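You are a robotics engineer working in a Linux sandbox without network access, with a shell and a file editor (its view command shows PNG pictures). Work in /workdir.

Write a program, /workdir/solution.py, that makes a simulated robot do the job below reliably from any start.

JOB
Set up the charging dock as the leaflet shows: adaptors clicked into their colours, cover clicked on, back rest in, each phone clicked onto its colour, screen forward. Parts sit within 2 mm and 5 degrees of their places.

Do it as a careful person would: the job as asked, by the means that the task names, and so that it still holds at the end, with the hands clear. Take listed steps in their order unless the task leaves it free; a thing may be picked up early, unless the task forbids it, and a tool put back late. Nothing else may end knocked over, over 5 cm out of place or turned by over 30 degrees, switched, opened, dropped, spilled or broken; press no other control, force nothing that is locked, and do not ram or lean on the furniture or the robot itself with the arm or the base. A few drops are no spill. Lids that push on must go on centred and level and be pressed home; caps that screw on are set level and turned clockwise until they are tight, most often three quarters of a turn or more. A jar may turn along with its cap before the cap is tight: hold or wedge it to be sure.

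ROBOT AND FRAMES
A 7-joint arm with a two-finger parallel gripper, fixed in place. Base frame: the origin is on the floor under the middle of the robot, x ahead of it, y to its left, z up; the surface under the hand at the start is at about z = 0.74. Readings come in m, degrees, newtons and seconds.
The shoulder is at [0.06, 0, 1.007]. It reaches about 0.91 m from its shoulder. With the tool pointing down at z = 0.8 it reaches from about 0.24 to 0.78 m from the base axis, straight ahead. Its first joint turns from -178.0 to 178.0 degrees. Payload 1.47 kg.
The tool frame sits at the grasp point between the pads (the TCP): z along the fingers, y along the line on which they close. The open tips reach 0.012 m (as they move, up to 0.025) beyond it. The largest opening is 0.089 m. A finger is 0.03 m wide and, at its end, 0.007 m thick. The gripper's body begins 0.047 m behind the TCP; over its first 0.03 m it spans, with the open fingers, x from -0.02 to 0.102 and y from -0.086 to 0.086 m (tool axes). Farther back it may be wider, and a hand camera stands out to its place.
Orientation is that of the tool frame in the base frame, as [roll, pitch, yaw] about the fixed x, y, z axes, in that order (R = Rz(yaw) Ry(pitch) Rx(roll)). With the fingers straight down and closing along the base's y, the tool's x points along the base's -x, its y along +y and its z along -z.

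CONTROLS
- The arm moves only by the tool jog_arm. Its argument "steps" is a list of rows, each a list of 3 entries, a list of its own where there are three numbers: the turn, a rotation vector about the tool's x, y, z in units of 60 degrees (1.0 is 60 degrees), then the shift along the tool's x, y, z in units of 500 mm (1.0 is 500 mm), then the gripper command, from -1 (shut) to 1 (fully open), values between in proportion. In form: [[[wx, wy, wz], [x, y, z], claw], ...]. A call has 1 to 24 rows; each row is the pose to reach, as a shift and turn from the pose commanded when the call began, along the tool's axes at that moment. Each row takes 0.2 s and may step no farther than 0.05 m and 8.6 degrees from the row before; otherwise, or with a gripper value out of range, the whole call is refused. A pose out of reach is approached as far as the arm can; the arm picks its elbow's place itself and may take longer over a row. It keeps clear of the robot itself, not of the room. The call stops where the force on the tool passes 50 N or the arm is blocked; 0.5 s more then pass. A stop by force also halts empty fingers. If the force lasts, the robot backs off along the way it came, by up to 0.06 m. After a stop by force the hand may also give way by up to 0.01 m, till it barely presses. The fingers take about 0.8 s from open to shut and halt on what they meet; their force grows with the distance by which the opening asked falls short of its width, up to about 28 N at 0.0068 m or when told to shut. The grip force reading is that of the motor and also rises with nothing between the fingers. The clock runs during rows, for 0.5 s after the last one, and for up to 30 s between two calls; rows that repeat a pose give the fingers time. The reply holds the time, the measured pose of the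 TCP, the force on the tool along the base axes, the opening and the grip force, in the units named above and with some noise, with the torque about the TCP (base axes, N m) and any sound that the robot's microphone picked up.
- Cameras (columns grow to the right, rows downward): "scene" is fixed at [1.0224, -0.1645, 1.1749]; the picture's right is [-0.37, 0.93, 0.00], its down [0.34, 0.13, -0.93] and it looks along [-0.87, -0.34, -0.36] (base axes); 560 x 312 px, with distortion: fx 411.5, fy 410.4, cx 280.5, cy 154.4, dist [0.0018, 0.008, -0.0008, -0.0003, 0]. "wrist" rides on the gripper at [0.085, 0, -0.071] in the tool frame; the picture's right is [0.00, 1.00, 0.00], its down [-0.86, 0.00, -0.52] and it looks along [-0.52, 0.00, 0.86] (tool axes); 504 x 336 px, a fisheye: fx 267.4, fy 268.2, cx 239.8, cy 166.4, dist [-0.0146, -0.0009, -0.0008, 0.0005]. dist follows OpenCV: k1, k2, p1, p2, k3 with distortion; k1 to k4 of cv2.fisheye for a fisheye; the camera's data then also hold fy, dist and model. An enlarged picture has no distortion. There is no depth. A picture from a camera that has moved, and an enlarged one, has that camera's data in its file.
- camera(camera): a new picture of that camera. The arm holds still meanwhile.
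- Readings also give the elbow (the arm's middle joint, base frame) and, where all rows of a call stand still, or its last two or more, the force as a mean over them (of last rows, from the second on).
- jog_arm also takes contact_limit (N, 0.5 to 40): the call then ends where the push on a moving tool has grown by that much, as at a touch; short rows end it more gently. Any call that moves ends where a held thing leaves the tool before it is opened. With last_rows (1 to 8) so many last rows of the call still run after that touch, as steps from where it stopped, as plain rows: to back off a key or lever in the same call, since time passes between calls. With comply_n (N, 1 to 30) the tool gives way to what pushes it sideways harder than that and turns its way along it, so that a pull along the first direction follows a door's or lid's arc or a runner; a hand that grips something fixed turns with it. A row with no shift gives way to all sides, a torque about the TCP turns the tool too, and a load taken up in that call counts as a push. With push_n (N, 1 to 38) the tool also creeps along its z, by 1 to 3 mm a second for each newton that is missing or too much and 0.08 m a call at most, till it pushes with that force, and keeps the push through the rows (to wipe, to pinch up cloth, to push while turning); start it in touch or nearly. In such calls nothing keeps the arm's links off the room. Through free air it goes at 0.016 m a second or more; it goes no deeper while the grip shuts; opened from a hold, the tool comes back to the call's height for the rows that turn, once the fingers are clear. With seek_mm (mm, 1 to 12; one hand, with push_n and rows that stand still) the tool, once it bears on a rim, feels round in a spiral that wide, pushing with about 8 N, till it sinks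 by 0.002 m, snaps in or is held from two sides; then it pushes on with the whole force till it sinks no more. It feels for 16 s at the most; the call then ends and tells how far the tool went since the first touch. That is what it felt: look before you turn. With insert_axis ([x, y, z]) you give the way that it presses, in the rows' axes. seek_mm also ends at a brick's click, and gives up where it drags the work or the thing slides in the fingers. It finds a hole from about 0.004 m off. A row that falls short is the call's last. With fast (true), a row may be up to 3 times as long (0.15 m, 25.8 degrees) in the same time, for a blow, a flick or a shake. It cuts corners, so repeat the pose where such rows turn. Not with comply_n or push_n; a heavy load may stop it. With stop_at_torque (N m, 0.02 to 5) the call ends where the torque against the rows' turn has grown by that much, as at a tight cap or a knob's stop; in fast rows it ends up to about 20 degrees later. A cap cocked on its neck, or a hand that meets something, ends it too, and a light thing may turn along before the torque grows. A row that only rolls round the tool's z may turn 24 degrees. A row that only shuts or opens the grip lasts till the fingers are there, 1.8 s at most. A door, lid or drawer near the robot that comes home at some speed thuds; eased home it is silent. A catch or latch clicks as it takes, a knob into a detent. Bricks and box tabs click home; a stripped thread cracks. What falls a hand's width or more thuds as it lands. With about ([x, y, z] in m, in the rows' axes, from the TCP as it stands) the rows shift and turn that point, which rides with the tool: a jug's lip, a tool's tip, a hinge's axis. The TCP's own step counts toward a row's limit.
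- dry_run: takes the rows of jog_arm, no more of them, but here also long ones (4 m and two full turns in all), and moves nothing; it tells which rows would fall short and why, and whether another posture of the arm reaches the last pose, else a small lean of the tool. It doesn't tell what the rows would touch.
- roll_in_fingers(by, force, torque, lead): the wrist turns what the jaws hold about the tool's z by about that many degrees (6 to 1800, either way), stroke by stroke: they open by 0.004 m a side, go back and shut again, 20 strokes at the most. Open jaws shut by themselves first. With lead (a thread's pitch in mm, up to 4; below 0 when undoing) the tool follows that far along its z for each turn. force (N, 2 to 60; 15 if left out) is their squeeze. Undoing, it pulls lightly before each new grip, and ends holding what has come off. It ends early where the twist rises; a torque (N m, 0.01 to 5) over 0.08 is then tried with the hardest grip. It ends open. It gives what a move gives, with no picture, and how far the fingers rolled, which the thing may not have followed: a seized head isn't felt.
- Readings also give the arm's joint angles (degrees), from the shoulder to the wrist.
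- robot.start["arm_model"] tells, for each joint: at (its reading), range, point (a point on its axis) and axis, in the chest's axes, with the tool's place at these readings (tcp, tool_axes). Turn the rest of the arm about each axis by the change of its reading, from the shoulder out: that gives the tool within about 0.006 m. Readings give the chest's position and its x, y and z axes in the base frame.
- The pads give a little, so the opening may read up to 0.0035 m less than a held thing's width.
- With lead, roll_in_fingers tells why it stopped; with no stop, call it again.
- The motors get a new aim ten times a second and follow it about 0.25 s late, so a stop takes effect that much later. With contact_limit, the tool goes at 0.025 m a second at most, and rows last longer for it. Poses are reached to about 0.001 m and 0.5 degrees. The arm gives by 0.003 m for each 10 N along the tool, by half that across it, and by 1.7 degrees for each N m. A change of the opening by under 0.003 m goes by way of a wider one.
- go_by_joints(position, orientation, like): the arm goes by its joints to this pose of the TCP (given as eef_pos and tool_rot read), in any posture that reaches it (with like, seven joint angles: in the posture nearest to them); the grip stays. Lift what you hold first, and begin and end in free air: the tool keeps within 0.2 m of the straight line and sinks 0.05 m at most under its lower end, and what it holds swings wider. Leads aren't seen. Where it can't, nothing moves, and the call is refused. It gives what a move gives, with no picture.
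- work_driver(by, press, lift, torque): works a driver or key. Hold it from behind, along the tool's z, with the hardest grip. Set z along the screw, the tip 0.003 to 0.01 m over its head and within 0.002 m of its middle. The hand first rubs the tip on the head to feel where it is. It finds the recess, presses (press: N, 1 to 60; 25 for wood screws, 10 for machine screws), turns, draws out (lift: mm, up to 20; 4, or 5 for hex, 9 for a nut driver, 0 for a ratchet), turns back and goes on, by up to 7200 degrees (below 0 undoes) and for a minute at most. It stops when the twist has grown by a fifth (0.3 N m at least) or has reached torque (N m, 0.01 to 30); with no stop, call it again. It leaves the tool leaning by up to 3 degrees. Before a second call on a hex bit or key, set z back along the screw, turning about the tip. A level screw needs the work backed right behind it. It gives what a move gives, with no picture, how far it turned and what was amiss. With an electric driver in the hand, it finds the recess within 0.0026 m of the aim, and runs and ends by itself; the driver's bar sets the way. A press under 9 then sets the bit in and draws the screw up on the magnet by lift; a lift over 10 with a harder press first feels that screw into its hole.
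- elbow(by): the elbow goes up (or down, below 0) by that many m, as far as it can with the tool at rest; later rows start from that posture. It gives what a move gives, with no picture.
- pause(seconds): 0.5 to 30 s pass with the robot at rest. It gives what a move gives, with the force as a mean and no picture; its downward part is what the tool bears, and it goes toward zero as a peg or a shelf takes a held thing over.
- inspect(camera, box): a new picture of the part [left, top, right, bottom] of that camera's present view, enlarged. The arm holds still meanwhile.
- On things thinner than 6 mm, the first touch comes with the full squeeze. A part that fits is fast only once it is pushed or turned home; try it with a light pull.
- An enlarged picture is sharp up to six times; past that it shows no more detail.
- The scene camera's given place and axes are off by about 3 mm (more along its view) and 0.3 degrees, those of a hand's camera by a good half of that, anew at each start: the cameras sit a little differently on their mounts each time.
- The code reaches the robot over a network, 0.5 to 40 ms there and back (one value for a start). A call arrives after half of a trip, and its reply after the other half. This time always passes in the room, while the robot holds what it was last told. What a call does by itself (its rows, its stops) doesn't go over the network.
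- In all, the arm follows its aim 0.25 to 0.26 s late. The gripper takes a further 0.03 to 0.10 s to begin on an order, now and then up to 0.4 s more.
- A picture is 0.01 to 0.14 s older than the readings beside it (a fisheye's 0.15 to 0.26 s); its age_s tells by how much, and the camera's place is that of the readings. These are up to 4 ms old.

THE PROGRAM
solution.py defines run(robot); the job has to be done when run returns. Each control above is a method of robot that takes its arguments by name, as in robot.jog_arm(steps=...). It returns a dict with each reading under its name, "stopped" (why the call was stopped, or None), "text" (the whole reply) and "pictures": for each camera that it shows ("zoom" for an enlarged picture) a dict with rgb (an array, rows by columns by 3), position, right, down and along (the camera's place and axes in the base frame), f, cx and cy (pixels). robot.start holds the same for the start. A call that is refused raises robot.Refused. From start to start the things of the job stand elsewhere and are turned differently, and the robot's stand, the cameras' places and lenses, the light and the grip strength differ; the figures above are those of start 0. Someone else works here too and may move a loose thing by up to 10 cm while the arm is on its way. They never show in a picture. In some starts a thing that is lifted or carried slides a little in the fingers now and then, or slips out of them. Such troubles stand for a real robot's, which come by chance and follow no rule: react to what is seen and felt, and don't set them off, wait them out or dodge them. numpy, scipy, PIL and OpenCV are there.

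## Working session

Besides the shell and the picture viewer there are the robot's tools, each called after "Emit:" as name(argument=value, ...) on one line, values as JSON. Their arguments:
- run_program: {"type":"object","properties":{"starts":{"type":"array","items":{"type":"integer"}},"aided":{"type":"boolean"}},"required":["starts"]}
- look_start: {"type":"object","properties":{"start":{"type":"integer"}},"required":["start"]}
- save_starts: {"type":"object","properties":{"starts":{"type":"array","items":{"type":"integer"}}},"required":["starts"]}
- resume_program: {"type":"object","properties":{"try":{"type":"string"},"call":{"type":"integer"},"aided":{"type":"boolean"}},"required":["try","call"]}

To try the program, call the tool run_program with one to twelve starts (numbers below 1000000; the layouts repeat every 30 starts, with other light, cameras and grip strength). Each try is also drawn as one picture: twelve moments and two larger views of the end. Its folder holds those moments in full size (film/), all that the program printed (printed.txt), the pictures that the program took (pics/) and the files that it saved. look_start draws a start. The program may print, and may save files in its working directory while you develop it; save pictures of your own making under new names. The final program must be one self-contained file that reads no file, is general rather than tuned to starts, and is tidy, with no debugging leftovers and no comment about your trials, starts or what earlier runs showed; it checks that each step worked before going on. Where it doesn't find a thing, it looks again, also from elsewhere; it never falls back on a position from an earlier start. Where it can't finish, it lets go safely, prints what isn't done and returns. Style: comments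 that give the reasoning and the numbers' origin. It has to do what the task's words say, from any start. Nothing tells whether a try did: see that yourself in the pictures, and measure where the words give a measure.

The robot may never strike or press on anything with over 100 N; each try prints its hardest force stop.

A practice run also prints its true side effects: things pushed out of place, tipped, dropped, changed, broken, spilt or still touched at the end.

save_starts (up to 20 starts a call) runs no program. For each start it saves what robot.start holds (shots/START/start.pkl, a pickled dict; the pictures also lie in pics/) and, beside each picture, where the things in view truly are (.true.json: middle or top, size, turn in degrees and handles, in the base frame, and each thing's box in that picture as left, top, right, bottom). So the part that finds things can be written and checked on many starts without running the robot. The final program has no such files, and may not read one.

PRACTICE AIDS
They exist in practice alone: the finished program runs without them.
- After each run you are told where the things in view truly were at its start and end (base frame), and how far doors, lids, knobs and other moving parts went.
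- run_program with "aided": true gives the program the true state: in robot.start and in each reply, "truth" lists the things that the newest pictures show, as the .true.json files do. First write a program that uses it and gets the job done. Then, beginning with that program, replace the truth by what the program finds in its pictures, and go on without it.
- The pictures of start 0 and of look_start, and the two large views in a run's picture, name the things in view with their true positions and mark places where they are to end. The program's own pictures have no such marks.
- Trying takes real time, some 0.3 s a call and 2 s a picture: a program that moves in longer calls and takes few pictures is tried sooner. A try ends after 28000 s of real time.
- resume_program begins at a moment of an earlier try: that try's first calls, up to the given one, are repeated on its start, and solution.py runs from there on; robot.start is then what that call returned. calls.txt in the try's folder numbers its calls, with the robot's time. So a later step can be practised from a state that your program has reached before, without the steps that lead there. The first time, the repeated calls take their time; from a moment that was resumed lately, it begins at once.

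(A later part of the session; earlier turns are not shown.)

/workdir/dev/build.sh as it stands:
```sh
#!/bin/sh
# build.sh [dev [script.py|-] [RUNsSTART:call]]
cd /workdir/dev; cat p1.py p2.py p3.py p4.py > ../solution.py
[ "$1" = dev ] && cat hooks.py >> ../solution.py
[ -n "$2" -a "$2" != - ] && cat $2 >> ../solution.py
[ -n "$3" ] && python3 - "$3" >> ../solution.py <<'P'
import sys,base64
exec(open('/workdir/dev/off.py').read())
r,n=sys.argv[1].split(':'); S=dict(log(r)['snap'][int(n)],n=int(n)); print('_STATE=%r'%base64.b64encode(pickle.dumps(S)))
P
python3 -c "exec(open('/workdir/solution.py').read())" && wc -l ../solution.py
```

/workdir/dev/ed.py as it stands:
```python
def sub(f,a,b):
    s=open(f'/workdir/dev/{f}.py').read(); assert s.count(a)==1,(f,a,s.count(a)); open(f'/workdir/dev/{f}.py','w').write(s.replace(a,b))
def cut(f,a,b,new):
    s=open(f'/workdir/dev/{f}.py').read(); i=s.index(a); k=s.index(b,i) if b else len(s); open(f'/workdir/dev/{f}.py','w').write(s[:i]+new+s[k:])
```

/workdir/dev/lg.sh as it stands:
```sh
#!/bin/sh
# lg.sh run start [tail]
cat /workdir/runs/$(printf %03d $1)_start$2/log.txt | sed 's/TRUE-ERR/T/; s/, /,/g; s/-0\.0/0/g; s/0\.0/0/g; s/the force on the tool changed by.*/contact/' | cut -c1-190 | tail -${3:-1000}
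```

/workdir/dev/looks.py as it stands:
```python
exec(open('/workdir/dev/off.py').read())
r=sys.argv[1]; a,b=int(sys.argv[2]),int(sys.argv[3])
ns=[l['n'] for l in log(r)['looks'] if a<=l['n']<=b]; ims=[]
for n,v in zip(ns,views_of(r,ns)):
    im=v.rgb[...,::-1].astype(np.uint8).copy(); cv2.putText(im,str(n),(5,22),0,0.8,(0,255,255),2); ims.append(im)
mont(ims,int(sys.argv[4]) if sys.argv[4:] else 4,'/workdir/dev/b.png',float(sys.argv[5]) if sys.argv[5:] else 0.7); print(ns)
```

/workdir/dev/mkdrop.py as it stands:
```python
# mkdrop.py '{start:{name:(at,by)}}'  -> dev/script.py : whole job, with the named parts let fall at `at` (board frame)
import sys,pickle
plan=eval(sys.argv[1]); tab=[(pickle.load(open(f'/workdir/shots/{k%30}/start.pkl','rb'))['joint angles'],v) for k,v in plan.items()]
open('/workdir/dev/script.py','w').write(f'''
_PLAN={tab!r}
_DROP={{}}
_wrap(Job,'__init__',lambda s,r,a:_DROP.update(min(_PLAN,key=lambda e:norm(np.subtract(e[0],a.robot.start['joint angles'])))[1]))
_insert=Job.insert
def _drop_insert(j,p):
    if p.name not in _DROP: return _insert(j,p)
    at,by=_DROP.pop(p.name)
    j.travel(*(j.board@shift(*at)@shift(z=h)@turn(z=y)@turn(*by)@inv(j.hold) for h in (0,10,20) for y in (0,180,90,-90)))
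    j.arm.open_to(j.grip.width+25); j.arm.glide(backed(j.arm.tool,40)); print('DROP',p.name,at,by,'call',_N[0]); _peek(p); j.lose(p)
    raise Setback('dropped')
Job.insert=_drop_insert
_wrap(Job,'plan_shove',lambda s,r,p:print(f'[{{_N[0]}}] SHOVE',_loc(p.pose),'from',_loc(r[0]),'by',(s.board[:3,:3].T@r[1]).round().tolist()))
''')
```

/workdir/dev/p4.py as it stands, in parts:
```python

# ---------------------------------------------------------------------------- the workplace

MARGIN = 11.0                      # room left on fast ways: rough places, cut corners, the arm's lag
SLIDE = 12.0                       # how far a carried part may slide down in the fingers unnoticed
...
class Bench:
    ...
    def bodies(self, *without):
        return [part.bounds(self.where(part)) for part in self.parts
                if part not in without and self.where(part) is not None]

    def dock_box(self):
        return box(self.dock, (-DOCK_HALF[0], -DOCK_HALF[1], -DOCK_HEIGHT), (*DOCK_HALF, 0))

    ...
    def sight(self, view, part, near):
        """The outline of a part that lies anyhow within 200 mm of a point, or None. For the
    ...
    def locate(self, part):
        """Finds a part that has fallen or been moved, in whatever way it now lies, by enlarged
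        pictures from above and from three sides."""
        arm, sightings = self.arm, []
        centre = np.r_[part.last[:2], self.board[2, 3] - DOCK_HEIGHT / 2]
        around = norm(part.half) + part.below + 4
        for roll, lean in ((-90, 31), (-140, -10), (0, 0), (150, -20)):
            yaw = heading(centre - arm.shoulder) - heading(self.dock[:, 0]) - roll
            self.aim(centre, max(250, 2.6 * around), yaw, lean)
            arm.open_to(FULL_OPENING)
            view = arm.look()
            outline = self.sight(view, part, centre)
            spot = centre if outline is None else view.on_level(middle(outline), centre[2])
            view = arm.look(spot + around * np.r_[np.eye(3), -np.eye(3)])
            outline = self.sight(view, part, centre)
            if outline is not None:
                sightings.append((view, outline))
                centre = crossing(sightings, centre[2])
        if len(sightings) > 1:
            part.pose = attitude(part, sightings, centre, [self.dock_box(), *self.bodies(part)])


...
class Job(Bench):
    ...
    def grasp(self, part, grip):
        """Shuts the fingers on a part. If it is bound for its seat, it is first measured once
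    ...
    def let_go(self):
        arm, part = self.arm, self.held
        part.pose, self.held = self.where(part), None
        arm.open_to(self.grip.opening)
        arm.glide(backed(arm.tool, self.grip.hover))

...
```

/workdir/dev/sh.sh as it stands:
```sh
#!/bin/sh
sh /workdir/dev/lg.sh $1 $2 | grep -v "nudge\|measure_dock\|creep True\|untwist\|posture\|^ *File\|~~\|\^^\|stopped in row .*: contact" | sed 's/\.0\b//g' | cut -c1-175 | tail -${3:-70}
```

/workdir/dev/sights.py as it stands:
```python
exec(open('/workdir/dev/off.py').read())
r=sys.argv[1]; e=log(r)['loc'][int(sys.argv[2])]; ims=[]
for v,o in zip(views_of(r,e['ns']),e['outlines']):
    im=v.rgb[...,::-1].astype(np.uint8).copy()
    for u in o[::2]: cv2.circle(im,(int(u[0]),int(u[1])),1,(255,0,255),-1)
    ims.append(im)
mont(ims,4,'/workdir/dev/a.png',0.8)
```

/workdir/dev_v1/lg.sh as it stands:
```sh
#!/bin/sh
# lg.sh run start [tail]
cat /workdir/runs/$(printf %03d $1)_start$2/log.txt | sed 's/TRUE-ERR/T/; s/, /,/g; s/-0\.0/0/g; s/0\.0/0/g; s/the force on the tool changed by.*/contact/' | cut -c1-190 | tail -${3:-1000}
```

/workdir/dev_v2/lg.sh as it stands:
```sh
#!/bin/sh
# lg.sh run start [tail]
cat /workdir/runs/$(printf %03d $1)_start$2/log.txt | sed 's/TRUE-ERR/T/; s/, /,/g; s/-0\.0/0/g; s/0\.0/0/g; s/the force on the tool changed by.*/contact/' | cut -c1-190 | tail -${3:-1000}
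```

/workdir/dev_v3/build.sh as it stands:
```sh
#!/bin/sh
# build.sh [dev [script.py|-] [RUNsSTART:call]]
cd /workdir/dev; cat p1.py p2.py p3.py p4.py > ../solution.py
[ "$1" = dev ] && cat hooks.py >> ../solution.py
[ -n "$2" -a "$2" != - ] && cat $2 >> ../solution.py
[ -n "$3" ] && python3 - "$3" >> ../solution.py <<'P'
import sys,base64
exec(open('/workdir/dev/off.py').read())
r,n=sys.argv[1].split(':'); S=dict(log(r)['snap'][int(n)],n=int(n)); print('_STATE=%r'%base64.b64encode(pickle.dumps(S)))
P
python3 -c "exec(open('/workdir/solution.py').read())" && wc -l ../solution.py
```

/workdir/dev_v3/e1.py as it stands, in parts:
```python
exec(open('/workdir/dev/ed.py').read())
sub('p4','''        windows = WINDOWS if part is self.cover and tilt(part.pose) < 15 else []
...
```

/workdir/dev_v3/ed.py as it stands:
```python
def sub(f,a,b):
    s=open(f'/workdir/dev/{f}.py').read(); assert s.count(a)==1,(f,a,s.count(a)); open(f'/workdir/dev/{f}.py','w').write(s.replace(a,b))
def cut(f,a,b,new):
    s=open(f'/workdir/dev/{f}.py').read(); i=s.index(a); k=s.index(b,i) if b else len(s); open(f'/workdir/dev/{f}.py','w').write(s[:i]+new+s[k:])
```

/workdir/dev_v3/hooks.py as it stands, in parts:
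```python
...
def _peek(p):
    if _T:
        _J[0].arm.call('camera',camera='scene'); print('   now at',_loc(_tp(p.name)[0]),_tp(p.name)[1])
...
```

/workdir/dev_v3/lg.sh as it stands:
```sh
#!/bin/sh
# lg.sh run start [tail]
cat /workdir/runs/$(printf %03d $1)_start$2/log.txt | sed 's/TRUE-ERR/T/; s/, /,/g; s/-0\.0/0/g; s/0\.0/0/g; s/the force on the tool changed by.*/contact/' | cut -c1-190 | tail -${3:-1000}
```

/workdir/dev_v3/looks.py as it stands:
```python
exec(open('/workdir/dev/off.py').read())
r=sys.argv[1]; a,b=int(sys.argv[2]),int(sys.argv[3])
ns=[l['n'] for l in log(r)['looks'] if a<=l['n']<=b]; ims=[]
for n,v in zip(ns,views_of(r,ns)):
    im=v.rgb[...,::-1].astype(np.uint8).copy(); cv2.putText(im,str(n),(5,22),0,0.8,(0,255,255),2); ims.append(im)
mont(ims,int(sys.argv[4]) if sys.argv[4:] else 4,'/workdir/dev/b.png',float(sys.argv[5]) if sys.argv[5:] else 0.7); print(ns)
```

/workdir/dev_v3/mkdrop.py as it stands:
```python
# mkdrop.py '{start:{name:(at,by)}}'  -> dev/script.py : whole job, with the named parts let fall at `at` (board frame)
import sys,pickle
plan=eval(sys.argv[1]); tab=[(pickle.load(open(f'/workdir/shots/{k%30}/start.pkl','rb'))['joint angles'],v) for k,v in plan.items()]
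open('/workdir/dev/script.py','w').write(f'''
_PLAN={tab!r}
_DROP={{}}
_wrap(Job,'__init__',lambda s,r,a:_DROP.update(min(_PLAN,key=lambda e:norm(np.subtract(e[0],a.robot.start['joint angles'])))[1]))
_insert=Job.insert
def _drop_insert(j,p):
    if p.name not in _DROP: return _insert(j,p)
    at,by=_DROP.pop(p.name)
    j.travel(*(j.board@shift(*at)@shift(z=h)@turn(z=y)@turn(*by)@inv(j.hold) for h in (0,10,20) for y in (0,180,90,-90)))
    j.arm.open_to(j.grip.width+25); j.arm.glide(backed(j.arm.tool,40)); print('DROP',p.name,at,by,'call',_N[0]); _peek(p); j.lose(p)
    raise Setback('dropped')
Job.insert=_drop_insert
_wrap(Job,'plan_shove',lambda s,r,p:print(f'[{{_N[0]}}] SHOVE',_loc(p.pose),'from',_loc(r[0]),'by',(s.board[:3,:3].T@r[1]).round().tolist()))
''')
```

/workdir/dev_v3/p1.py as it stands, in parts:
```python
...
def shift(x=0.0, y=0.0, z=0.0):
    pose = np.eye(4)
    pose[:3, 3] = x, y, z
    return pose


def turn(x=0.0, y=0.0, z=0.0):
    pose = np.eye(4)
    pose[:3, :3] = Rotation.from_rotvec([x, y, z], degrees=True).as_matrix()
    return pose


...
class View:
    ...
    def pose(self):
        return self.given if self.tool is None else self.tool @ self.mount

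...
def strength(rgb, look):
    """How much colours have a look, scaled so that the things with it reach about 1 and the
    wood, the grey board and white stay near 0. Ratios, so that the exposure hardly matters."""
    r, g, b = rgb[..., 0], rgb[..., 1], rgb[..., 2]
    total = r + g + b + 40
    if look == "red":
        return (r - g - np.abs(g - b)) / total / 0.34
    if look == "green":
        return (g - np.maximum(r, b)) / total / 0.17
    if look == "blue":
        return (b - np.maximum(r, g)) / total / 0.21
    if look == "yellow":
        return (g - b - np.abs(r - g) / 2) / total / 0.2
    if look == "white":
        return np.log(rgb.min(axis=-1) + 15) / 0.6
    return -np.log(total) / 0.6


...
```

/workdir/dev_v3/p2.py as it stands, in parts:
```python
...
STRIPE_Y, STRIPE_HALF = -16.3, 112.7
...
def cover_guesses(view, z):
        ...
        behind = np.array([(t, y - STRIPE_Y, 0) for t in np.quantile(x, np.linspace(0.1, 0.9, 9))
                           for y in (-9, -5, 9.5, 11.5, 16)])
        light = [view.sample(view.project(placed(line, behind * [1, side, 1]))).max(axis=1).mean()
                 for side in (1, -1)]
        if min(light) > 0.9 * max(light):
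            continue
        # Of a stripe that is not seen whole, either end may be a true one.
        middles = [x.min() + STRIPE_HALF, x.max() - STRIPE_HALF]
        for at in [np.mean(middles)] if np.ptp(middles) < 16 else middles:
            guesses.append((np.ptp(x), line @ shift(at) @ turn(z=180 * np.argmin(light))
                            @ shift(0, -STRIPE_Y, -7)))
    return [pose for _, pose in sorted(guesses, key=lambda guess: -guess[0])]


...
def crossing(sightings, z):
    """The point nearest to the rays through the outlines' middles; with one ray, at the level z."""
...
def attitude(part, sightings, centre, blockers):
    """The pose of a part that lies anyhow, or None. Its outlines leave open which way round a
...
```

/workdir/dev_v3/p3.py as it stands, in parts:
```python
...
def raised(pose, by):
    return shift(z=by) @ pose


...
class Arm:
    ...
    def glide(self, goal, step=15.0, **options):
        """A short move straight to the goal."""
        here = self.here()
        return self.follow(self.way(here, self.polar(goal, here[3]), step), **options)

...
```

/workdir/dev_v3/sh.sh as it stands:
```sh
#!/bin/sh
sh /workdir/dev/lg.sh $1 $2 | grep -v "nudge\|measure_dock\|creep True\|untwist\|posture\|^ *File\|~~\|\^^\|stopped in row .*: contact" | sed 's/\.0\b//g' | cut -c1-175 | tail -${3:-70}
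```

View /workdir/dev/a.png

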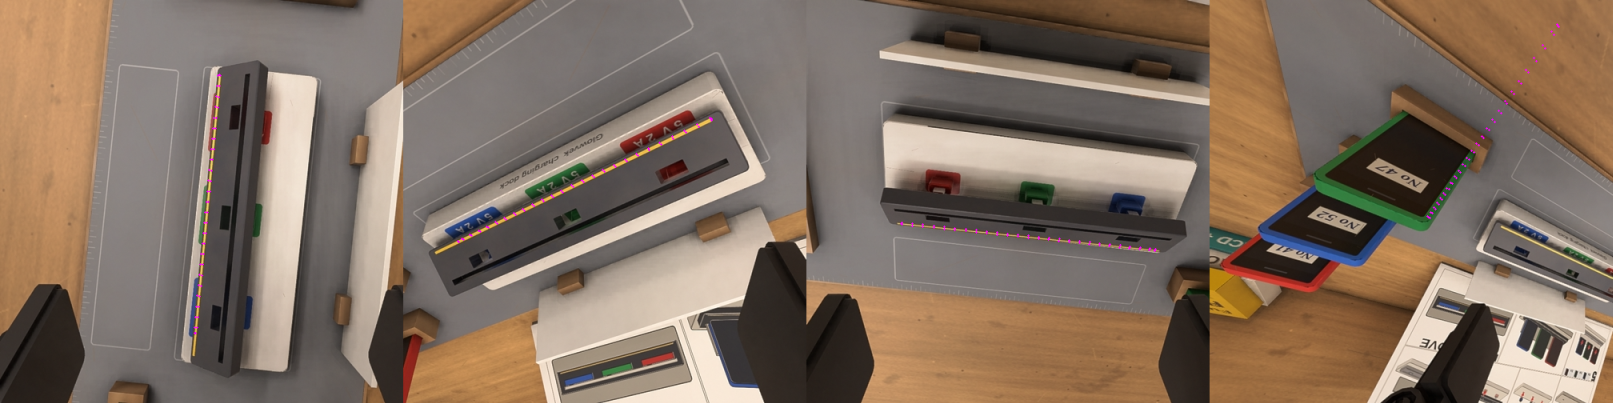

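```bash
cd /workdir && python3 - <<'E'
exec(open('dev/ed.py').read())
sub('p1','return (g - b - np.abs(r - g) / 2) / total / 0.2','return (np.minimum(r, g) - b - np.abs(r - g) / 2) / total / 0.2')
sub('p2','if np.ptp(middles) < 16 else middles','if np.ptp(x) > 2 * STRIPE_HALF - 16 else middles')
cut('p4','        if len(sightings) > 1:','\n\n# ------','''        # The outlines are truer now that the height is known. A false one may be among them.
        sightings = [(view, self.sight(view, part, centre)) for view, _ in sightings]
        sightings = [sighting for sighting in sightings if sighting[1] is not None]
        for count in range(len(sightings), 1, -1):
            for some in itertools.combinations(sightings, count):
                part.pose = attitude(part, some, crossing(some, centre[2]), [self.dock_box(), *self.bodies(part)])
                if part.pose is not None:
                    return
''')
E
sed -i 's/for at in (None,.*/for at in (None,(0,40,36),(10,-62,12),(-150,-20,30)):/' dev/script.py; sh dev/build.sh dev script.py 42s5:809; sed -n '806,810p' runs/042_start5/calls.txt
```

```text
1657 ../solution.py
806 1059.7 s jog_arm
807 1060.8 s jog_arm
808 1060.8 s camera
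809 1062.0 s pause
810 1063.7 s jog_arm
```

Emit:
resume_program(try="042_start5", call=809, aided=true)

```text
start 5: the program ran to its end; ended at 1470 s after 286 calls; force stops 0; side effects: dock cover is still touched; picture: runs/043_start5/film.png
truly, at the start (base frame, m): white back rest middle [0.696, 0.05, 0.784], turned -90.0 degrees; red adaptor middle [0.648, 0.265, 0.766], turned -90.0 degrees; green adaptor middle [0.528, 0.265, 0.766], turned -90.0 degrees; blue adaptor middle [0.588, 0.265, 0.766], turned -90.0 degrees; dark dock cover middle [0.588, 0.348, 0.755], turned -167.0 degrees; red cased phone middle [0.666, -0.219, 0.812], turned -90.0 degrees; green cased phone middle [0.51, -0.145, 0.812], turned -90.0 degrees; blue cased phone middle [0.588, -0.182, 0.812], turned -90.0 degrees; white charging dock middle [0.598, 0.05, 0.76], turned -90.0 degrees; grey work board middle [0.588, 0.05, 0.755], turned -90.0 degrees
truly, at the end (base frame, m): white back rest middle [0.696, 0.05, 0.784], turned -90.0 degrees; red adaptor middle [0.598, 0.128, 0.776], turned -90.0 degrees; green adaptor middle [0.598, 0.051, 0.776], turned -90.0 degrees; blue adaptor middle [0.598, -0.028, 0.777], turned -90.0 degrees; dark dock cover middle [0.577, 0.202, 0.782], turned -91.0 degrees; red cased phone middle [0.666, -0.219, 0.812], turned -90.0 degrees; green cased phone middle [0.51, -0.145, 0.812], turned -90.0 degrees; blue cased phone middle [0.588, -0.182, 0.812], turned -90.0 degrees; white charging dock middle [0.598, 0.05, 0.76], turned -90.0 degrees; grey work board middle [0.588, 0.05, 0.755], turned -90.0 degrees; dock leaflet middle [0.853, 0.096, 0.873], turned -93.0 degrees
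READY 927
DROP dark cover (10, -62, 12) (0, 0, 0) call 933
   now at [9.2, -63.9, -5.7, -0.0, 0.0, -0.2] 39
cover, attempt 1: dropped
cover, attempt 2: there was no free grip
cover, attempt 3: there was no free grip
READY 1048
DROP dark cover (-150, -20, 30) (0, 0, 0) call 1057
   now at [-151.7, -20.4, 10.3, -0.0, 0.0, -1.2] 17
cover, attempt 1: dropped
READY 1095
calls 1095 real 610
```

```bash
cd /workdir; sh dev/sh.sh 43 5 70 | grep -v "^  \["
```

```text
[834] LOCATED dark cover views [817,822,828,834] [-1.6,-19.3,17.4,35.6,0.4,1.5] shares [0.92,0.91,0.66,0.56] T [0.1,-0.4,0.1] tilt 36 vs 36 8s
[834] SHOVE [-1.6,-19.3,17.4,35.6,0.4,1.5] from [-2.6,19,47.8,-125.5,-129,0] by [1,-27,0]
cover,attempt 1: there was no free grip
[869] LOCATED dark cover views [851,857,863,869] [-1.1,-24.5,7.2,0,0,0.3] shares [0.99,0.99,0.99,0.66] T [-0.3,0.3,0,0,0,0.5] tilt 0 5s
[869] PICK dark cover [-1.1,-24.5,7.2,0,0,0.3] tips [-30,0,-4] w 40 56 polar [519,9,799,-81,0,0]
READY 884
DROP dark cover (0,40,36) (0,0,0) call 890
   now at [-0.6,40.2,7.3,0,0,-0.2] 0
cover,attempt 1: dropped
[914] LOCATED dark cover views [897,902,908,914] [-0.4,39.6,7.2,0,0,0.1] shares [0.95,0.95,0.95,0.72] T [0.2,-0.6,-0.1,0,0,0.3] tilt 0 6s
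[914] PICK dark cover [-0.4,39.6,7.2,0,0,0.1] tips [-30,0,-4] w 40 56 polar [583,8,799,-82,0,0]
READY 927
DROP dark cover (10,-62,12) (0,0,0) call 933
   now at [9.2,-63.9,-5.7,0,0,-0.2] 39
cover,attempt 1: dropped
[958] LOCATED dark cover views [940,946,952] [8.5,-63.5,-6,39.1,0,0.1] shares [0.89,0.87,0.7,0.52] T [-0.7,0.4,-0.3] tilt 39 vs 39 6s
[958] SHOVE [8.5,-63.5,-6,39.1,0,0.1] from [8.4,-27.6,27.7,-127.2,-127.4,0] by [0,-27,0]
cover,attempt 2: there was no free grip
[993] LOCATED dark cover views [975,980,987,993] [8.7,-65.8,-16.7,0,0,0] shares [1,1,1,0.56] T [-0.4,0.1,0,0,0,0.2] tilt 0 5s
[993] SHOVE [8.7,-65.8,-16.7,0,0,0] from [11.6,-68.6,17.9,6,152.9,27] by [0,-27,0]
cover,attempt 3: there was no free grip
[1032] LOCATED dark cover views [1014,1019,1026,1032] [9.5,-89.9,-16.8,0,0,0.4] shares [1,1,1,0.58] T [-0.5,0,-0.1,0,0,0.6] tilt 0 8s
[1032] PICK dark cover [9.5,-89.9,-16.8,0,0,0.4] tips [0,0,-4] w 40 56 polar [450,5,775,-85,0,0]
READY 1048
DROP dark cover (-150,-20,30) (0,0,0) call 1057
   now at [-151.7,-20.4,10.3,0,0,-1.2] 17
cover,attempt 1: dropped
[1081] LOCATED dark cover views [1064,1069,1075,1081] [-152.2,-20.9,9.6,15.3,-5.5,-0.4] shares [0.98,0.98,0.98,0.55] T [-0.5,-0.5,-0.7] tilt 17 vs 16 8s
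[1081] PICK dark cover [-152.2,-20.9,9.6,15.3,-5.5,-0.4] tips [0,0,-4] w 40 56 polar [551,22,801,-68,-15,-5]
READY 1095
calls 1095 real 610
```

```bash
cd /workdir; sh dev/build.sh dev; cat dev/lg.sh
```

```text
1632 ../solution.py
#!/bin/sh
# lg.sh run start [tail]
cat /workdir/runs/$(printf %03d $1)_start$2/log.txt | sed 's/TRUE-ERR/T/; s/, /,/g; s/-0\.0/0/g; s/0\.0/0/g; s/the force on the tool changed by.*/contact/' | cut -c1-190 | tail -${3:-1000}
```

Emit:
run_program(starts=[30,31,32,33,34,36,37,41,42,55], aided=true)

```text
start 30: the program ran to its end; ended at 392 s after 358 calls; force stops 0; side effects: none; picture: runs/044_start30/film.png
truly, at the start (base frame, m): white back rest middle [0.35, -0.646, 0.784], turned 180.0 degrees; red adaptor middle [0.565, -0.598, 0.766], turned -180.0 degrees; green adaptor middle [0.565, -0.478, 0.766], turned 180.0 degrees; blue adaptor middle [0.565, -0.538, 0.766], turned -180.0 degrees; dark dock cover middle [0.419, -0.426, 0.755], turned 173.0 degrees; red cased phone middle [0.081, -0.616, 0.812], turned -180.0 degrees; green cased phone middle [0.155, -0.46, 0.812], turned -180.0 degrees; blue cased phone middle [0.118, -0.538, 0.812], turned -180.0 degrees; white charging dock middle [0.35, -0.548, 0.76], turned 180.0 degrees; grey work board middle [0.35, -0.538, 0.755], turned 180.0 degrees; dock leaflet middle [0.289, -0.79, 0.873], turned -179.0 degrees
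truly, at the end (base frame, m): white back rest middle [0.35, -0.557, 0.81], turned -180.0 degrees; dark dock cover middle [0.35, -0.546, 0.779], turned -180.0 degrees; red cased phone middle [0.428, -0.548, 0.847], turned 180.0 degrees; green cased phone middle [0.35, -0.548, 0.847], turned 180.0 degrees; blue cased phone middle [0.272, -0.548, 0.847], turned 180.0 degrees; white charging dock middle [0.35, -0.548, 0.76], turned -180.0 degrees; grey work board middle [0.35, -0.538, 0.755], turned -180.0 degrees; dock leaflet middle [0.289, -0.79, 0.873], turned -179.0 degrees
slide red phone [0.0, 0.0, -5.3, 0.0, 0.0, 0.0] TRUE-ERR [0.5, 0.0, -0.8, -0.1, -0.1, -0.0] tilt 0
lean 1.2
calls 358 real 528

start 31: the program ran to its end; ended at 394 s after 371 calls; force stops 0; side effects: none; picture: runs/044_start31/film.png
truly, at the start (base frame, m): white back rest middle [0.3, -0.646, 0.784], turned -180.0 degrees; red adaptor middle [0.515, -0.598, 0.766], turned -180.0 degrees; green adaptor middle [0.515, -0.478, 0.766], turned 180.0 degrees; blue adaptor middle [0.515, -0.538, 0.766], turned -180.0 degrees; dark dock cover middle [0.34, -0.372, 0.752], turned -165.0 degrees; red cased phone middle [0.031, -0.616, 0.812], turned -180.0 degrees; green cased phone middle [0.105, -0.46, 0.812], turned -180.0 degrees; blue cased phone middle [0.068, -0.538, 0.812], turned -180.0 degrees; white charging dock middle [0.3, -0.548, 0.76], turned -180.0 degrees; grey work board middle [0.3, -0.538, 0.755], turned -180.0 degrees
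truly, at the end (base frame, m): white back rest middle [0.301, -0.556, 0.81], turned 180.0 degrees; dark dock cover middle [0.3, -0.546, 0.779], turned 180.0 degrees; red cased phone middle [0.378, -0.548, 0.847], turned 180.0 degrees; green cased phone middle [0.3, -0.548, 0.847], turned 180.0 degrees; blue cased phone middle [0.222, -0.548, 0.847], turned -180.0 degrees; white charging dock middle [0.3, -0.548, 0.76], turned 180.0 degrees; grey work board middle [0.3, -0.538, 0.755], turned 180.0 degrees; dock leaflet middle [0.31, -0.807, 0.873], turned 178.0 degrees
lean 0.9
calls 371 real 532

start 32: the program ran to its end; ended at 382 s after 346 calls; force stops 0; side effects: none; picture: runs/044_start32/film.png
truly, at the start (base frame, m): white back rest middle [0.2, -0.646, 0.784], turned 180.0 degrees; red adaptor middle [0.415, -0.598, 0.766], turned 180.0 degrees; green adaptor middle [0.415, -0.478, 0.766], turned 180.0 degrees; blue adaptor middle [0.415, -0.538, 0.766], turned 180.0 degrees; dark dock cover middle [0.188, -0.376, 0.752], turned -11.0 degrees; red cased phone middle [-0.069, -0.616, 0.812], turned 180.0 degrees; green cased phone middle [0.005, -0.46, 0.812], turned 180.0 degrees; blue cased phone middle [-0.032, -0.538, 0.812], turned 180.0 degrees; white charging dock middle [0.2, -0.548, 0.76], turned 180.0 degrees; grey work board middle [0.2, -0.538, 0.755], turned 180.0 degrees
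truly, at the end (base frame, m): white back rest middle [0.201, -0.556, 0.81], turned -180.0 degrees; dark dock cover middle [0.2, -0.546, 0.779], turned -180.0 degrees; red cased phone middle [0.278, -0.548, 0.847], turned 180.0 degrees; green cased phone middle [0.2, -0.548, 0.847], turned 180.0 degrees; blue cased phone middle [0.122, -0.548, 0.847], turned 180.0 degrees; white charging dock middle [0.2, -0.548, 0.76], turned -180.0 degrees; grey work board middle [0.2, -0.538, 0.755], turned 180.0 degrees; dock leaflet middle [0.124, -0.801, 0.873], turned -176.0 degrees
lean 0.7
calls 346 real 515

start 33: the program ran to its end; ended at 657 s after 573 calls; force stops 0; side effects: none; picture: runs/044_start33/film.png
truly, at the start (base frame, m): white back rest middle [0.696, 0.15, 0.784], turned -90.0 degrees; red adaptor middle [0.648, 0.365, 0.766], turned -90.0 degrees; green adaptor middle [0.528, 0.365, 0.766], turned -90.0 degrees; blue adaptor middle [0.588, 0.365, 0.766], turned -90.0 degrees; dark dock cover middle [0.415, 0.087, 0.753], turned 149.0 degrees; red cased phone middle [0.666, -0.119, 0.812], turned -90.0 degrees; green cased phone middle [0.51, -0.045, 0.812], turned -90.0 degrees; blue cased phone middle [0.588, -0.082, 0.812], turned -90.0 degrees; white charging dock middle [0.598, 0.15, 0.76], turned -90.0 degrees; grey work board middle [0.588, 0.15, 0.755], turned -90.0 degrees
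truly, at the end (base frame, m): white back rest middle [0.606, 0.151, 0.81], turned -90.0 degrees; dark dock cover middle [0.596, 0.15, 0.779], turned -90.0 degrees; red cased phone middle [0.598, 0.228, 0.847], turned -90.0 degrees; green cased phone middle [0.598, 0.15, 0.847], turned -90.0 degrees; blue cased phone middle [0.598, 0.072, 0.847], turned -90.0 degrees; white charging dock middle [0.598, 0.15, 0.76], turned -90.0 degrees; grey work board middle [0.588, 0.15, 0.755], turned -90.0 degrees; dock leaflet middle [0.851, 0.085, 0.873], turned -90.0 degrees
   now at [-139.0, -86.7, -4.8, -0.0, -0.0, -0.0] 0
green adaptor, attempt 1: the arm was stopped on its way
SLIP red phone from [269.4, 68.3] hand at [247.3, -33.1, 83.8] call 378
   now at [257.1, -18.8, 3.2, -0.0, -0.0, -0.0] 90
red phone, attempt 1: the arm was stopped on its way
red phone, attempt 2: it first had to be set right
red phone, attempt 3: it first had to be set right
slide red phone [0.0, 0.0, -3.6, -0.0, -0.0, -0.0] TRUE-ERR [-0.3, 0.1, -0.0, 0.2, -0.0, -0.1] tilt 0
lean 2.7
white back rest, attempt 1: it leant back
lean 0.8
calls 573 real 841

start 34: the program ran to its end; ended at 374 s after 346 calls; force stops 0; side effects: none; picture: runs/044_start34/film.png
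truly, at the start (base frame, m): white back rest middle [0.696, 0.25, 0.784], turned -90.0 degrees; red adaptor middle [0.648, 0.465, 0.766], turned -90.0 degrees; green adaptor middle [0.528, 0.465, 0.766], turned -90.0 degrees; blue adaptor middle [0.588, 0.465, 0.766], turned -90.0 degrees; dark dock cover middle [0.403, 0.283, 0.752], turned 136.0 degrees; red cased phone middle [0.666, -0.019, 0.812], turned -90.0 degrees; green cased phone middle [0.51, 0.055, 0.812], turned -90.0 degrees; blue cased phone middle [0.588, 0.018, 0.812], turned -90.0 degrees; white charging dock middle [0.598, 0.25, 0.76], turned -90.0 degrees; grey work board middle [0.588, 0.25, 0.755], turned -90.0 degrees
truly, at the end (base frame, m): white back rest middle [0.606, 0.251, 0.81], turned -90.0 degrees; dark dock cover middle [0.596, 0.25, 0.779], turned -90.0 degrees; red cased phone middle [0.598, 0.328, 0.847], turned -90.0 degrees; green cased phone middle [0.598, 0.25, 0.847], turned -90.0 degrees; blue cased phone middle [0.598, 0.172, 0.847], turned -90.0 degrees; white charging dock middle [0.598, 0.25, 0.76], turned -90.0 degrees; grey work board middle [0.588, 0.25, 0.755], turned -90.0 degrees; dock leaflet middle [0.859, 0.263, 0.873], turned -93.0 degrees
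lean 0.7
calls 346 real 507

start 36: the program ran to its end; ended at 396 s after 353 calls; force stops 0; side effects: none; picture: runs/044_start36/film.png
truly, at the start (base frame, m): white back rest middle [0.746, 0.15, 0.784], turned -90.0 degrees; red adaptor middle [0.698, 0.365, 0.766], turned -90.0 degrees; green adaptor middle [0.578, 0.365, 0.766], turned -90.0 degrees; blue adaptor middle [0.638, 0.365, 0.766], turned -90.0 degrees; dark dock cover middle [0.462, 0.109, 0.752], turned -124.0 degrees; red cased phone middle [0.716, -0.119, 0.812], turned -90.0 degrees; green cased phone middle [0.56, -0.045, 0.812], turned -90.0 degrees; blue cased phone middle [0.638, -0.082, 0.812], turned -90.0 degrees; white charging dock middle [0.648, 0.15, 0.76], turned -90.0 degrees; grey work board middle [0.638, 0.15, 0.755], turned -90.0 degrees
truly, at the end (base frame, m): white back rest middle [0.656, 0.15, 0.81], turned -90.0 degrees; dark dock cover middle [0.646, 0.15, 0.779], turned -90.0 degrees; red cased phone middle [0.648, 0.228, 0.847], turned -90.0 degrees; green cased phone middle [0.648, 0.15, 0.847], turned -90.0 degrees; blue cased phone middle [0.648, 0.072, 0.847], turned -90.0 degrees; white charging dock middle [0.648, 0.15, 0.76], turned -90.0 degrees; grey work board middle [0.638, 0.15, 0.755], turned -90.0 degrees; dock leaflet middle [0.917, 0.115, 0.873], turned -88.0 degrees
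lean 0.7
calls 353 real 500

start 37: the program ran to its end; ended at 424 s after 390 calls; force stops 0; side effects: none; picture: runs/044_start37/film.png
truly, at the start (base frame, m): white back rest middle [0.25, -0.646, 0.784], turned 180.0 degrees; red adaptor middle [0.465, -0.598, 0.766], turned 180.0 degrees; green adaptor middle [0.465, -0.478, 0.766], turned 180.0 degrees; blue adaptor middle [0.465, -0.538, 0.766], turned 180.0 degrees; dark dock cover middle [0.176, -0.346, 0.752], turned 109.0 degrees; red cased phone middle [-0.019, -0.616, 0.812], turned 180.0 degrees; green cased phone middle [0.055, -0.46, 0.812], turned 180.0 degrees; blue cased phone middle [0.018, -0.538, 0.812], turned 180.0 degrees; white charging dock middle [0.25, -0.548, 0.76], turned 180.0 degrees; grey work board middle [0.25, -0.538, 0.755], turned 180.0 degrees; yellow spares carton middle [-0.222, -0.867, 0.815], turned -176.0 degrees
truly, at the end (base frame, m): white back rest middle [0.25, -0.557, 0.81], turned -180.0 degrees; dark dock cover middle [0.25, -0.546, 0.779], turned -180.0 degrees; red cased phone middle [0.328, -0.548, 0.847], turned -179.0 degrees; green cased phone middle [0.25, -0.548, 0.847], turned -180.0 degrees; blue cased phone middle [0.172, -0.548, 0.847], turned -180.0 degrees; white charging dock middle [0.25, -0.548, 0.76], turned -180.0 degrees; grey work board middle [0.25, -0.538, 0.755], turned -180.0 degrees; dock leaflet middle [0.266, -0.801, 0.873], turned -177.0 degrees
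SLIP green adaptor from [-215.7, -68.6] hand at [-184.7, -107.7, 36.8] call 99
   now at [-211.5, -73.7, 8.6, -0.0, -0.0, -0.4] 0
green adaptor, attempt 1: the arm was stopped on its way
slide blue phone [-0.0, 0.0, -4.8, -0.0, -0.0, -0.0] TRUE-ERR [0.3, 0.6, 0.2, 0.3, -0.0, 0.5] tilt 0
lean 1.0
calls 390 real 586

start 41: the program ran to its end; ended at 390 s after 356 calls; force stops 0; side effects: none; picture: runs/044_start41/film.png
truly, at the start (base frame, m): white back rest middle [0.696, 0.3, 0.784], turned -90.0 degrees; red adaptor middle [0.648, 0.515, 0.766], turned -90.0 degrees; green adaptor middle [0.528, 0.515, 0.766], turned -90.0 degrees; blue adaptor middle [0.588, 0.515, 0.766], turned -90.0 degrees; dark dock cover middle [0.365, 0.375, 0.747], turned -105.0 degrees; red cased phone middle [0.666, 0.031, 0.812], turned -90.0 degrees; green cased phone middle [0.51, 0.105, 0.812], turned -90.0 degrees; blue cased phone middle [0.588, 0.068, 0.812], turned -90.0 degrees; white charging dock middle [0.598, 0.3, 0.76], turned -90.0 degrees; grey work board middle [0.588, 0.3, 0.755], turned -90.0 degrees
truly, at the end (base frame, m): white back rest middle [0.606, 0.3, 0.81], turned -90.0 degrees; dark dock cover middle [0.596, 0.3, 0.779], turned -90.0 degrees; red cased phone middle [0.598, 0.378, 0.847], turned -90.0 degrees; green cased phone middle [0.598, 0.3, 0.847], turned -90.0 degrees; blue cased phone middle [0.598, 0.222, 0.847], turned -90.0 degrees; white charging dock middle [0.598, 0.3, 0.76], turned -90.0 degrees; grey work board middle [0.588, 0.3, 0.755], turned -90.0 degrees; dock leaflet middle [0.872, 0.199, 0.873], turned -91.0 degrees
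slide green phone [0.0, 0.0, -3.6, 0.0, -0.0, -0.0] TRUE-ERR [-0.3, -0.3, 0.3, 0.2, -0.1, 0.0] tilt 0
lean 0.9
calls 356 real 529

start 42: the program ran to its end; ended at 390 s after 353 calls; force stops 0; side effects: none; picture: runs/044_start42/film.png
truly, at the start (base frame, m): white back rest middle [0.746, 0.2, 0.784], turned -90.0 degrees; red adaptor middle [0.698, 0.415, 0.766], turned -90.0 degrees; green adaptor middle [0.578, 0.415, 0.766], turned -90.0 degrees; blue adaptor middle [0.638, 0.415, 0.766], turned -90.0 degrees; dark dock cover middle [0.474, 0.24, 0.753], turned 145.0 degrees; red cased phone middle [0.716, -0.069, 0.812], turned -90.0 degrees; green cased phone middle [0.56, 0.005, 0.812], turned -90.0 degrees; blue cased phone middle [0.638, -0.032, 0.812], turned -90.0 degrees
truly, at the end (base frame, m): white back rest middle [0.656, 0.2, 0.81], turned -90.0 degrees; dark dock cover middle [0.646, 0.201, 0.779], turned -90.0 degrees; red cased phone middle [0.648, 0.278, 0.847], turned -90.0 degrees; green cased phone middle [0.648, 0.2, 0.847], turned -90.0 degrees; blue cased phone middle [0.648, 0.122, 0.847], turned -90.0 degrees; white charging dock middle [0.648, 0.2, 0.76], turned -90.0 degrees; grey work board middle [0.638, 0.2, 0.755], turned -90.0 degrees; dock leaflet middle [0.896, 0.195, 0.873], turned -93.0 degrees
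slide blue phone [-0.0, 0.0, -23.1, -0.0, 0.0, -0.0] TRUE-ERR [0.7, 0.1, -0.1, 0.4, -0.2, 0.4] tilt 0
lean 1.1
calls 353 real 538

start 55: the program ran to its end; ended at 384 s after 351 calls; force stops 0; side effects: none; picture: runs/044_start55/film.png
truly, at the start (base frame, m): white back rest middle [0.696, 0.2, 0.784], turned -90.0 degrees; red adaptor middle [0.648, 0.415, 0.766], turned -90.0 degrees; green adaptor middle [0.528, 0.415, 0.766], turned -90.0 degrees; blue adaptor middle [0.588, 0.415, 0.766], turned -90.0 degrees; dark dock cover middle [0.665, 0.48, 0.755], turned 172.0 degrees; red cased phone middle [0.666, -0.069, 0.812], turned -90.0 degrees; green cased phone middle [0.51, 0.005, 0.812], turned -90.0 degrees; blue cased phone middle [0.588, -0.032, 0.812], turned -90.0 degrees; white charging dock middle [0.598, 0.2, 0.76], turned -90.0 degrees; grey work board middle [0.588, 0.2, 0.755], turned -90.0 degrees
truly, at the end (base frame, m): white back rest middle [0.606, 0.2, 0.81], turned -90.0 degrees; dark dock cover middle [0.596, 0.2, 0.779], turned -90.0 degrees; red cased phone middle [0.598, 0.278, 0.847], turned -90.0 degrees; green cased phone middle [0.598, 0.2, 0.847], turned -90.0 degrees; blue cased phone middle [0.598, 0.122, 0.847], turned -90.0 degrees; white charging dock middle [0.598, 0.2, 0.76], turned -90.0 degrees; grey work board middle [0.588, 0.2, 0.755], turned -90.0 degrees; dock leaflet middle [0.845, 0.203, 0.873], turned -91.0 degrees
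slide blue phone [0.0, 0.0, -5.9, 0.0, 0.0, -0.0] TRUE-ERR [0.5, -0.3, -0.6, -0.0, -0.0, -0.5] tilt 0
lean 1.0
calls 351 real 513
```

View /workdir/runs/044_start33/film.png

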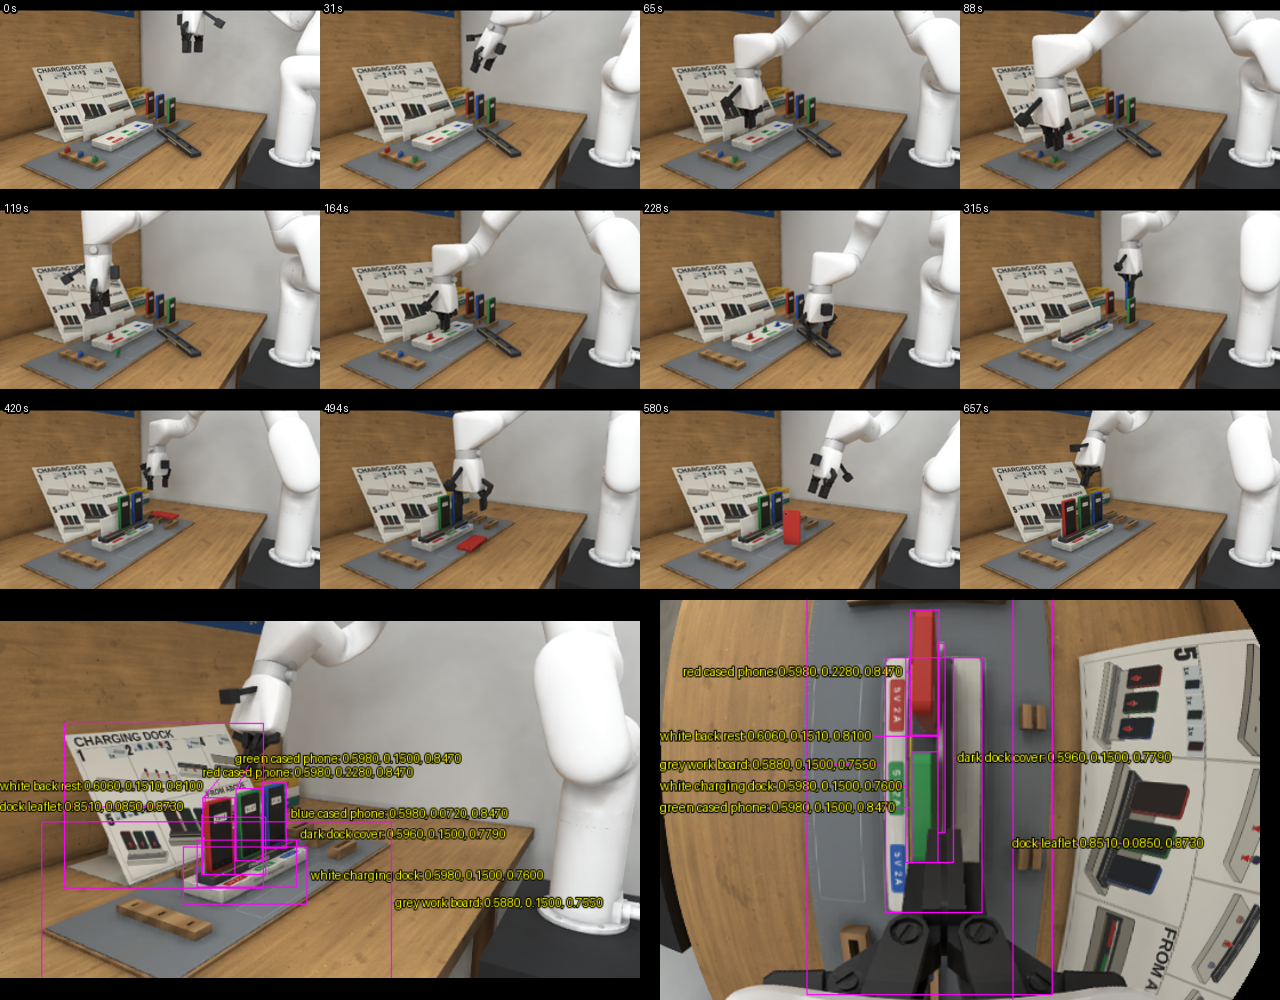

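```bash
cd /workdir; ls runs/044_start33; sh dev/sh.sh 44 33 200 | sed -n '/SLIP red phone/,$p' | grep -v "^  \[.*measure"; for s in 30 31 32 33 34 36 37 41 42 55; do echo $s snaps $(grep -c "snap" runs/044_start$s/log.txt) pops $(grep -c "pop" runs/044_start$s/log.txt) thuds $(grep -c thud runs/044_start$s/log.txt) reach $(grep -c "out of reach" runs/044_start$s/log.txt); done
```

```text
calls.txt
film
film.png
log.pkl
log.txt
pics
printed.txt
solution.py
SLIP red phone from [269.4,68.3] hand at [247.3,-33.1,83.8] call 378
   now at [257.1,-18.8,3.2,0,0,0] 90
red phone,attempt 1: the arm was stopped on its way
[407] LOCATED red phone views [387,393,400,407] [257.7,-18.6,3.6,90,-0.2,-0.2] shares [1,1,1,1] T [0.6,0.3,0.3] tilt 90 vs 90 2s
[407] PICK red phone [257.7,-18.6,3.6,90,-0.2,-0.2] tips [0,-3,0] w 59.2 75.2 polar [530,-12,794,-11,0,0] goal [0,-120,-18.7,71.5,-65.8,-65.8] [444,20,771,105,0,0]
[420] SETDOWN w 58.9
red phone,attempt 2: it first had to be set right
[459] LOCATED red phone views [438,444,452,459] [0.4,-121.4,-18.3,71.4,-65.9,-65.9] shares [1,1,1,1] T [-0.6,0.3,0.5] tilt 90 vs 90 2s
[459] PICK red phone [0.4,-121.4,-18.3,71.4,-65.9,-65.9] tips [0,7,-2] w 59.2 75.2 polar [447,22,774,107,0,52] goal [0,-120,37,0,0,109.7] [444,22,823,-87,0,-38]
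[472] SETDOWN w 58.9
red phone,attempt 3: it first had to be set right
[507] LOCATED red phone views [488,494,501,507] [0,-119.1,37.4,0,0,110] shares [0.99,0.99,0.99,0.99] T [-0.3,0.1,0.1,0,0,0] tilt 0 2s
[507] PICK red phone [0,-119.1,37.4,0,0,110] tips [0,0,19] w 10.6 26.6 polar [445,20,853,0,0,0]
[523] PLACE red phone w 10.6
  [530] hold red phone [84,85,85,37,21,0,0,0,0,0,0,0,0,0] best [-0.7,0,-4,0.2,-0.2,0] used [0,0,-3.6,0,0,0] T [-0.3,0.1,0,0.2,0,-0.1] tilt 0
slide red phone [0,0,-3.6,0,0,0] T [-0.3,0.1,0,0.2,0,-0.1] tilt 0
[553] lean 2.7 T [0.6,-0.7,-0.2,0,0,0.1] tilt 2
lean 2.7
white back rest,attempt 1: it leant back
[572] lean 0.8 T [1,-0.1,-0.2,0,0,0] tilt 0
lean 0.8
calls 573 real 841
30 snaps 7 pops 0 thuds 0 reach 0
31 snaps 7 pops 0 thuds 0 reach 0
32 snaps 7 pops 0 thuds 0 reach 0
33 snaps 7 pops 0 thuds 0 reach 0
34 snaps 7 pops 0 thuds 0 reach 0
36 snaps 7 pops 0 thuds 0 reach 0
37 snaps 7 pops 0 thuds 0 reach 0
41 snaps 7 pops 0 thuds 0 reach 0
42 snaps 7 pops 0 thuds 0 reach 0
55 snaps 7 pops 0 thuds 0 reach 0
```

```bash
cd /workdir; grep -H "^SLIP\|^slide" runs/0[2-4]*/log.txt | sed 's/runs.//; s/.log.txt//; s/TRUE.*//; s/-0\.0/0/g; s/0\.0/0/g' | cut -c1-120; echo; for k in adaptor cover "back rest" phone; do echo $k $(cat runs/0[2-4]*/log.txt | grep -c "PLACE.*$k"); done; grep -c "left the tool" runs/0[12]*/log.txt | grep -v ":0"
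```

```text
020_start7:SLIP green adaptor hand at [18.6, -47.6, 41.8, -0.1, 0.2, -0.1] t 94.5
028_start1:SLIP blue adaptor hand at [58.3, -79.1, 46.8, 0.5, 0.2, -0.5] call 190
028_start11:SLIP blue adaptor hand at [109.7, -90, 45.9, -0.1, -0.3, -0.2] call 143
028_start6:SLIP dark cover hand at [11.8, -25.0, 54.1, 0.2, 0.1, 0] call 174
031_start3:SLIP red adaptor from [-214.5, 49.8] hand at [-139.8, -9.4, 60.2] call 60
032_start3:SLIP red adaptor from [-152.2, 51.0] hand at [-109.7, -189.2, -8.5] call 174
036_start11:SLIP green adaptor from [-109.5, -83.3] hand at [-109.6, -101.5, 17.8] call 186
036_start11:SLIP blue adaptor from [-214.7, -9.3] hand at [-156.2, -70.4, 39.4] call 353
036_start11:SLIP blue adaptor from [-168.5, -34.9] hand at [-110.7, -85.1, 39.4] call 397
036_start12:SLIP red adaptor from [-215.0, 50.4] hand at [-102.8, 11.6, 46.5] call 55
036_start3:SLIP red adaptor from [-215.2, 50.5] hand at [-214.7, 49.2, 56.8] call 60
036_start3:SLIP red phone from [54.6, -188.2] hand at [55.1, -188.5, 54.1] call 534
036_start3:slide red phone [0, 0, -9.5, 0, 0, 0] 
036_start3:slide red phone [0, 0, -3.6, 0, 0, 0] 
044_start30:slide red phone [0, 0, -5.3, 0, 0, 0] 
044_start33:SLIP green adaptor from [-214.6, -69.5] hand at [-87.7, -70.5, 41.3] call 96
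044_start33:SLIP red phone from [269.4, 68.3] hand at [247.3, -33.1, 83.8] call 378
044_start33:slide red phone [0, 0, -3.6, 0, 0, 0] 
044_start37:SLIP green adaptor from [-215.7, -68.6] hand at [-184.7, -107.7, 36.8] call 99
044_start37:slide blue phone [0, 0, -4.8, 0, 0, 0] 
044_start41:slide green phone [0, 0, -3.6, 0, 0, 0] 
044_start42:slide blue phone [0, 0, -23.1, 0, 0, 0] 
044_start55:slide blue phone [0, 0, -5.9, 0, 0, 0] 

adaptor 94
cover 25
back rest 24
phone 78
runs/017_start1/log.txt:1
runs/017_start5/log.txt:1
runs/020_start7/log.txt:1
runs/028_start1/log.txt:1
runs/028_start11/log.txt:1
runs/028_start6/log.txt:1
```

```bash
cd /workdir && python3 dev/mkdrop.py '{1:{"A":0},2:{"B":0},3:{"C":0},4:{"white back rest":((0,50,72),(0,0,0))},5:{"white back rest":((0,8,72),(0,0,0))},6:{"blue phone":((78,-12,100),(0,0,0))},7:{"green phone":((100,-70,90),(0,0,0))},8:{"red phone":((-78,-12,100),(0,0,0))},9:{"blue phone":((160,-30,90),(8,0,0))}}' && cat >> dev/script.py <<'E'
_inst=Job.install; _DONE=set()
def _f_install(j,p):
    first=p.name not in _DONE; _DONE.add(p.name)
    if 'A' in _DROP and first:
        if p.name in ('green adaptor','green phone'): j.dock=j.dock@shift(40,-30)@turn(z=8); print('FAULT dock belief')
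        if p is j.cover: p.pose=shift(*j.board[:3,:3]@(-70,-50,0))@p.pose@turn(z=15); print('FAULT cover belief')
    _inst(j,p)
    if 'C' in _DROP and p.name in ('green phone','green adaptor'):
        q=j.phones[0] if p.kind=='phone' else j.adaptors[0]
        j.grasp(q,q.grip); j.arm.glide(raised(j.arm.tool,6),1); print('FAULT pulled',q.name,j.arm.sound); j.arm.glide(raised(j.arm.tool,-2),1); j.let_go(); _peek(q)
Job.install=_f_install
_grasp=Job.grasp
def _f_grasp(j,p,g):
    _grasp(j,p,g)
    if 'B' in _DROP and p.name in ('red adaptor','dark cover','white back rest','green phone'): j.hold=j.hold@shift(0,-1.8 if p.kind!='phone' else 1.8,0); print('FAULT hold')
Job.grasp=_f_grasp
E
sh dev/build.sh dev script.py
```

```text
1661 ../solution.py
```

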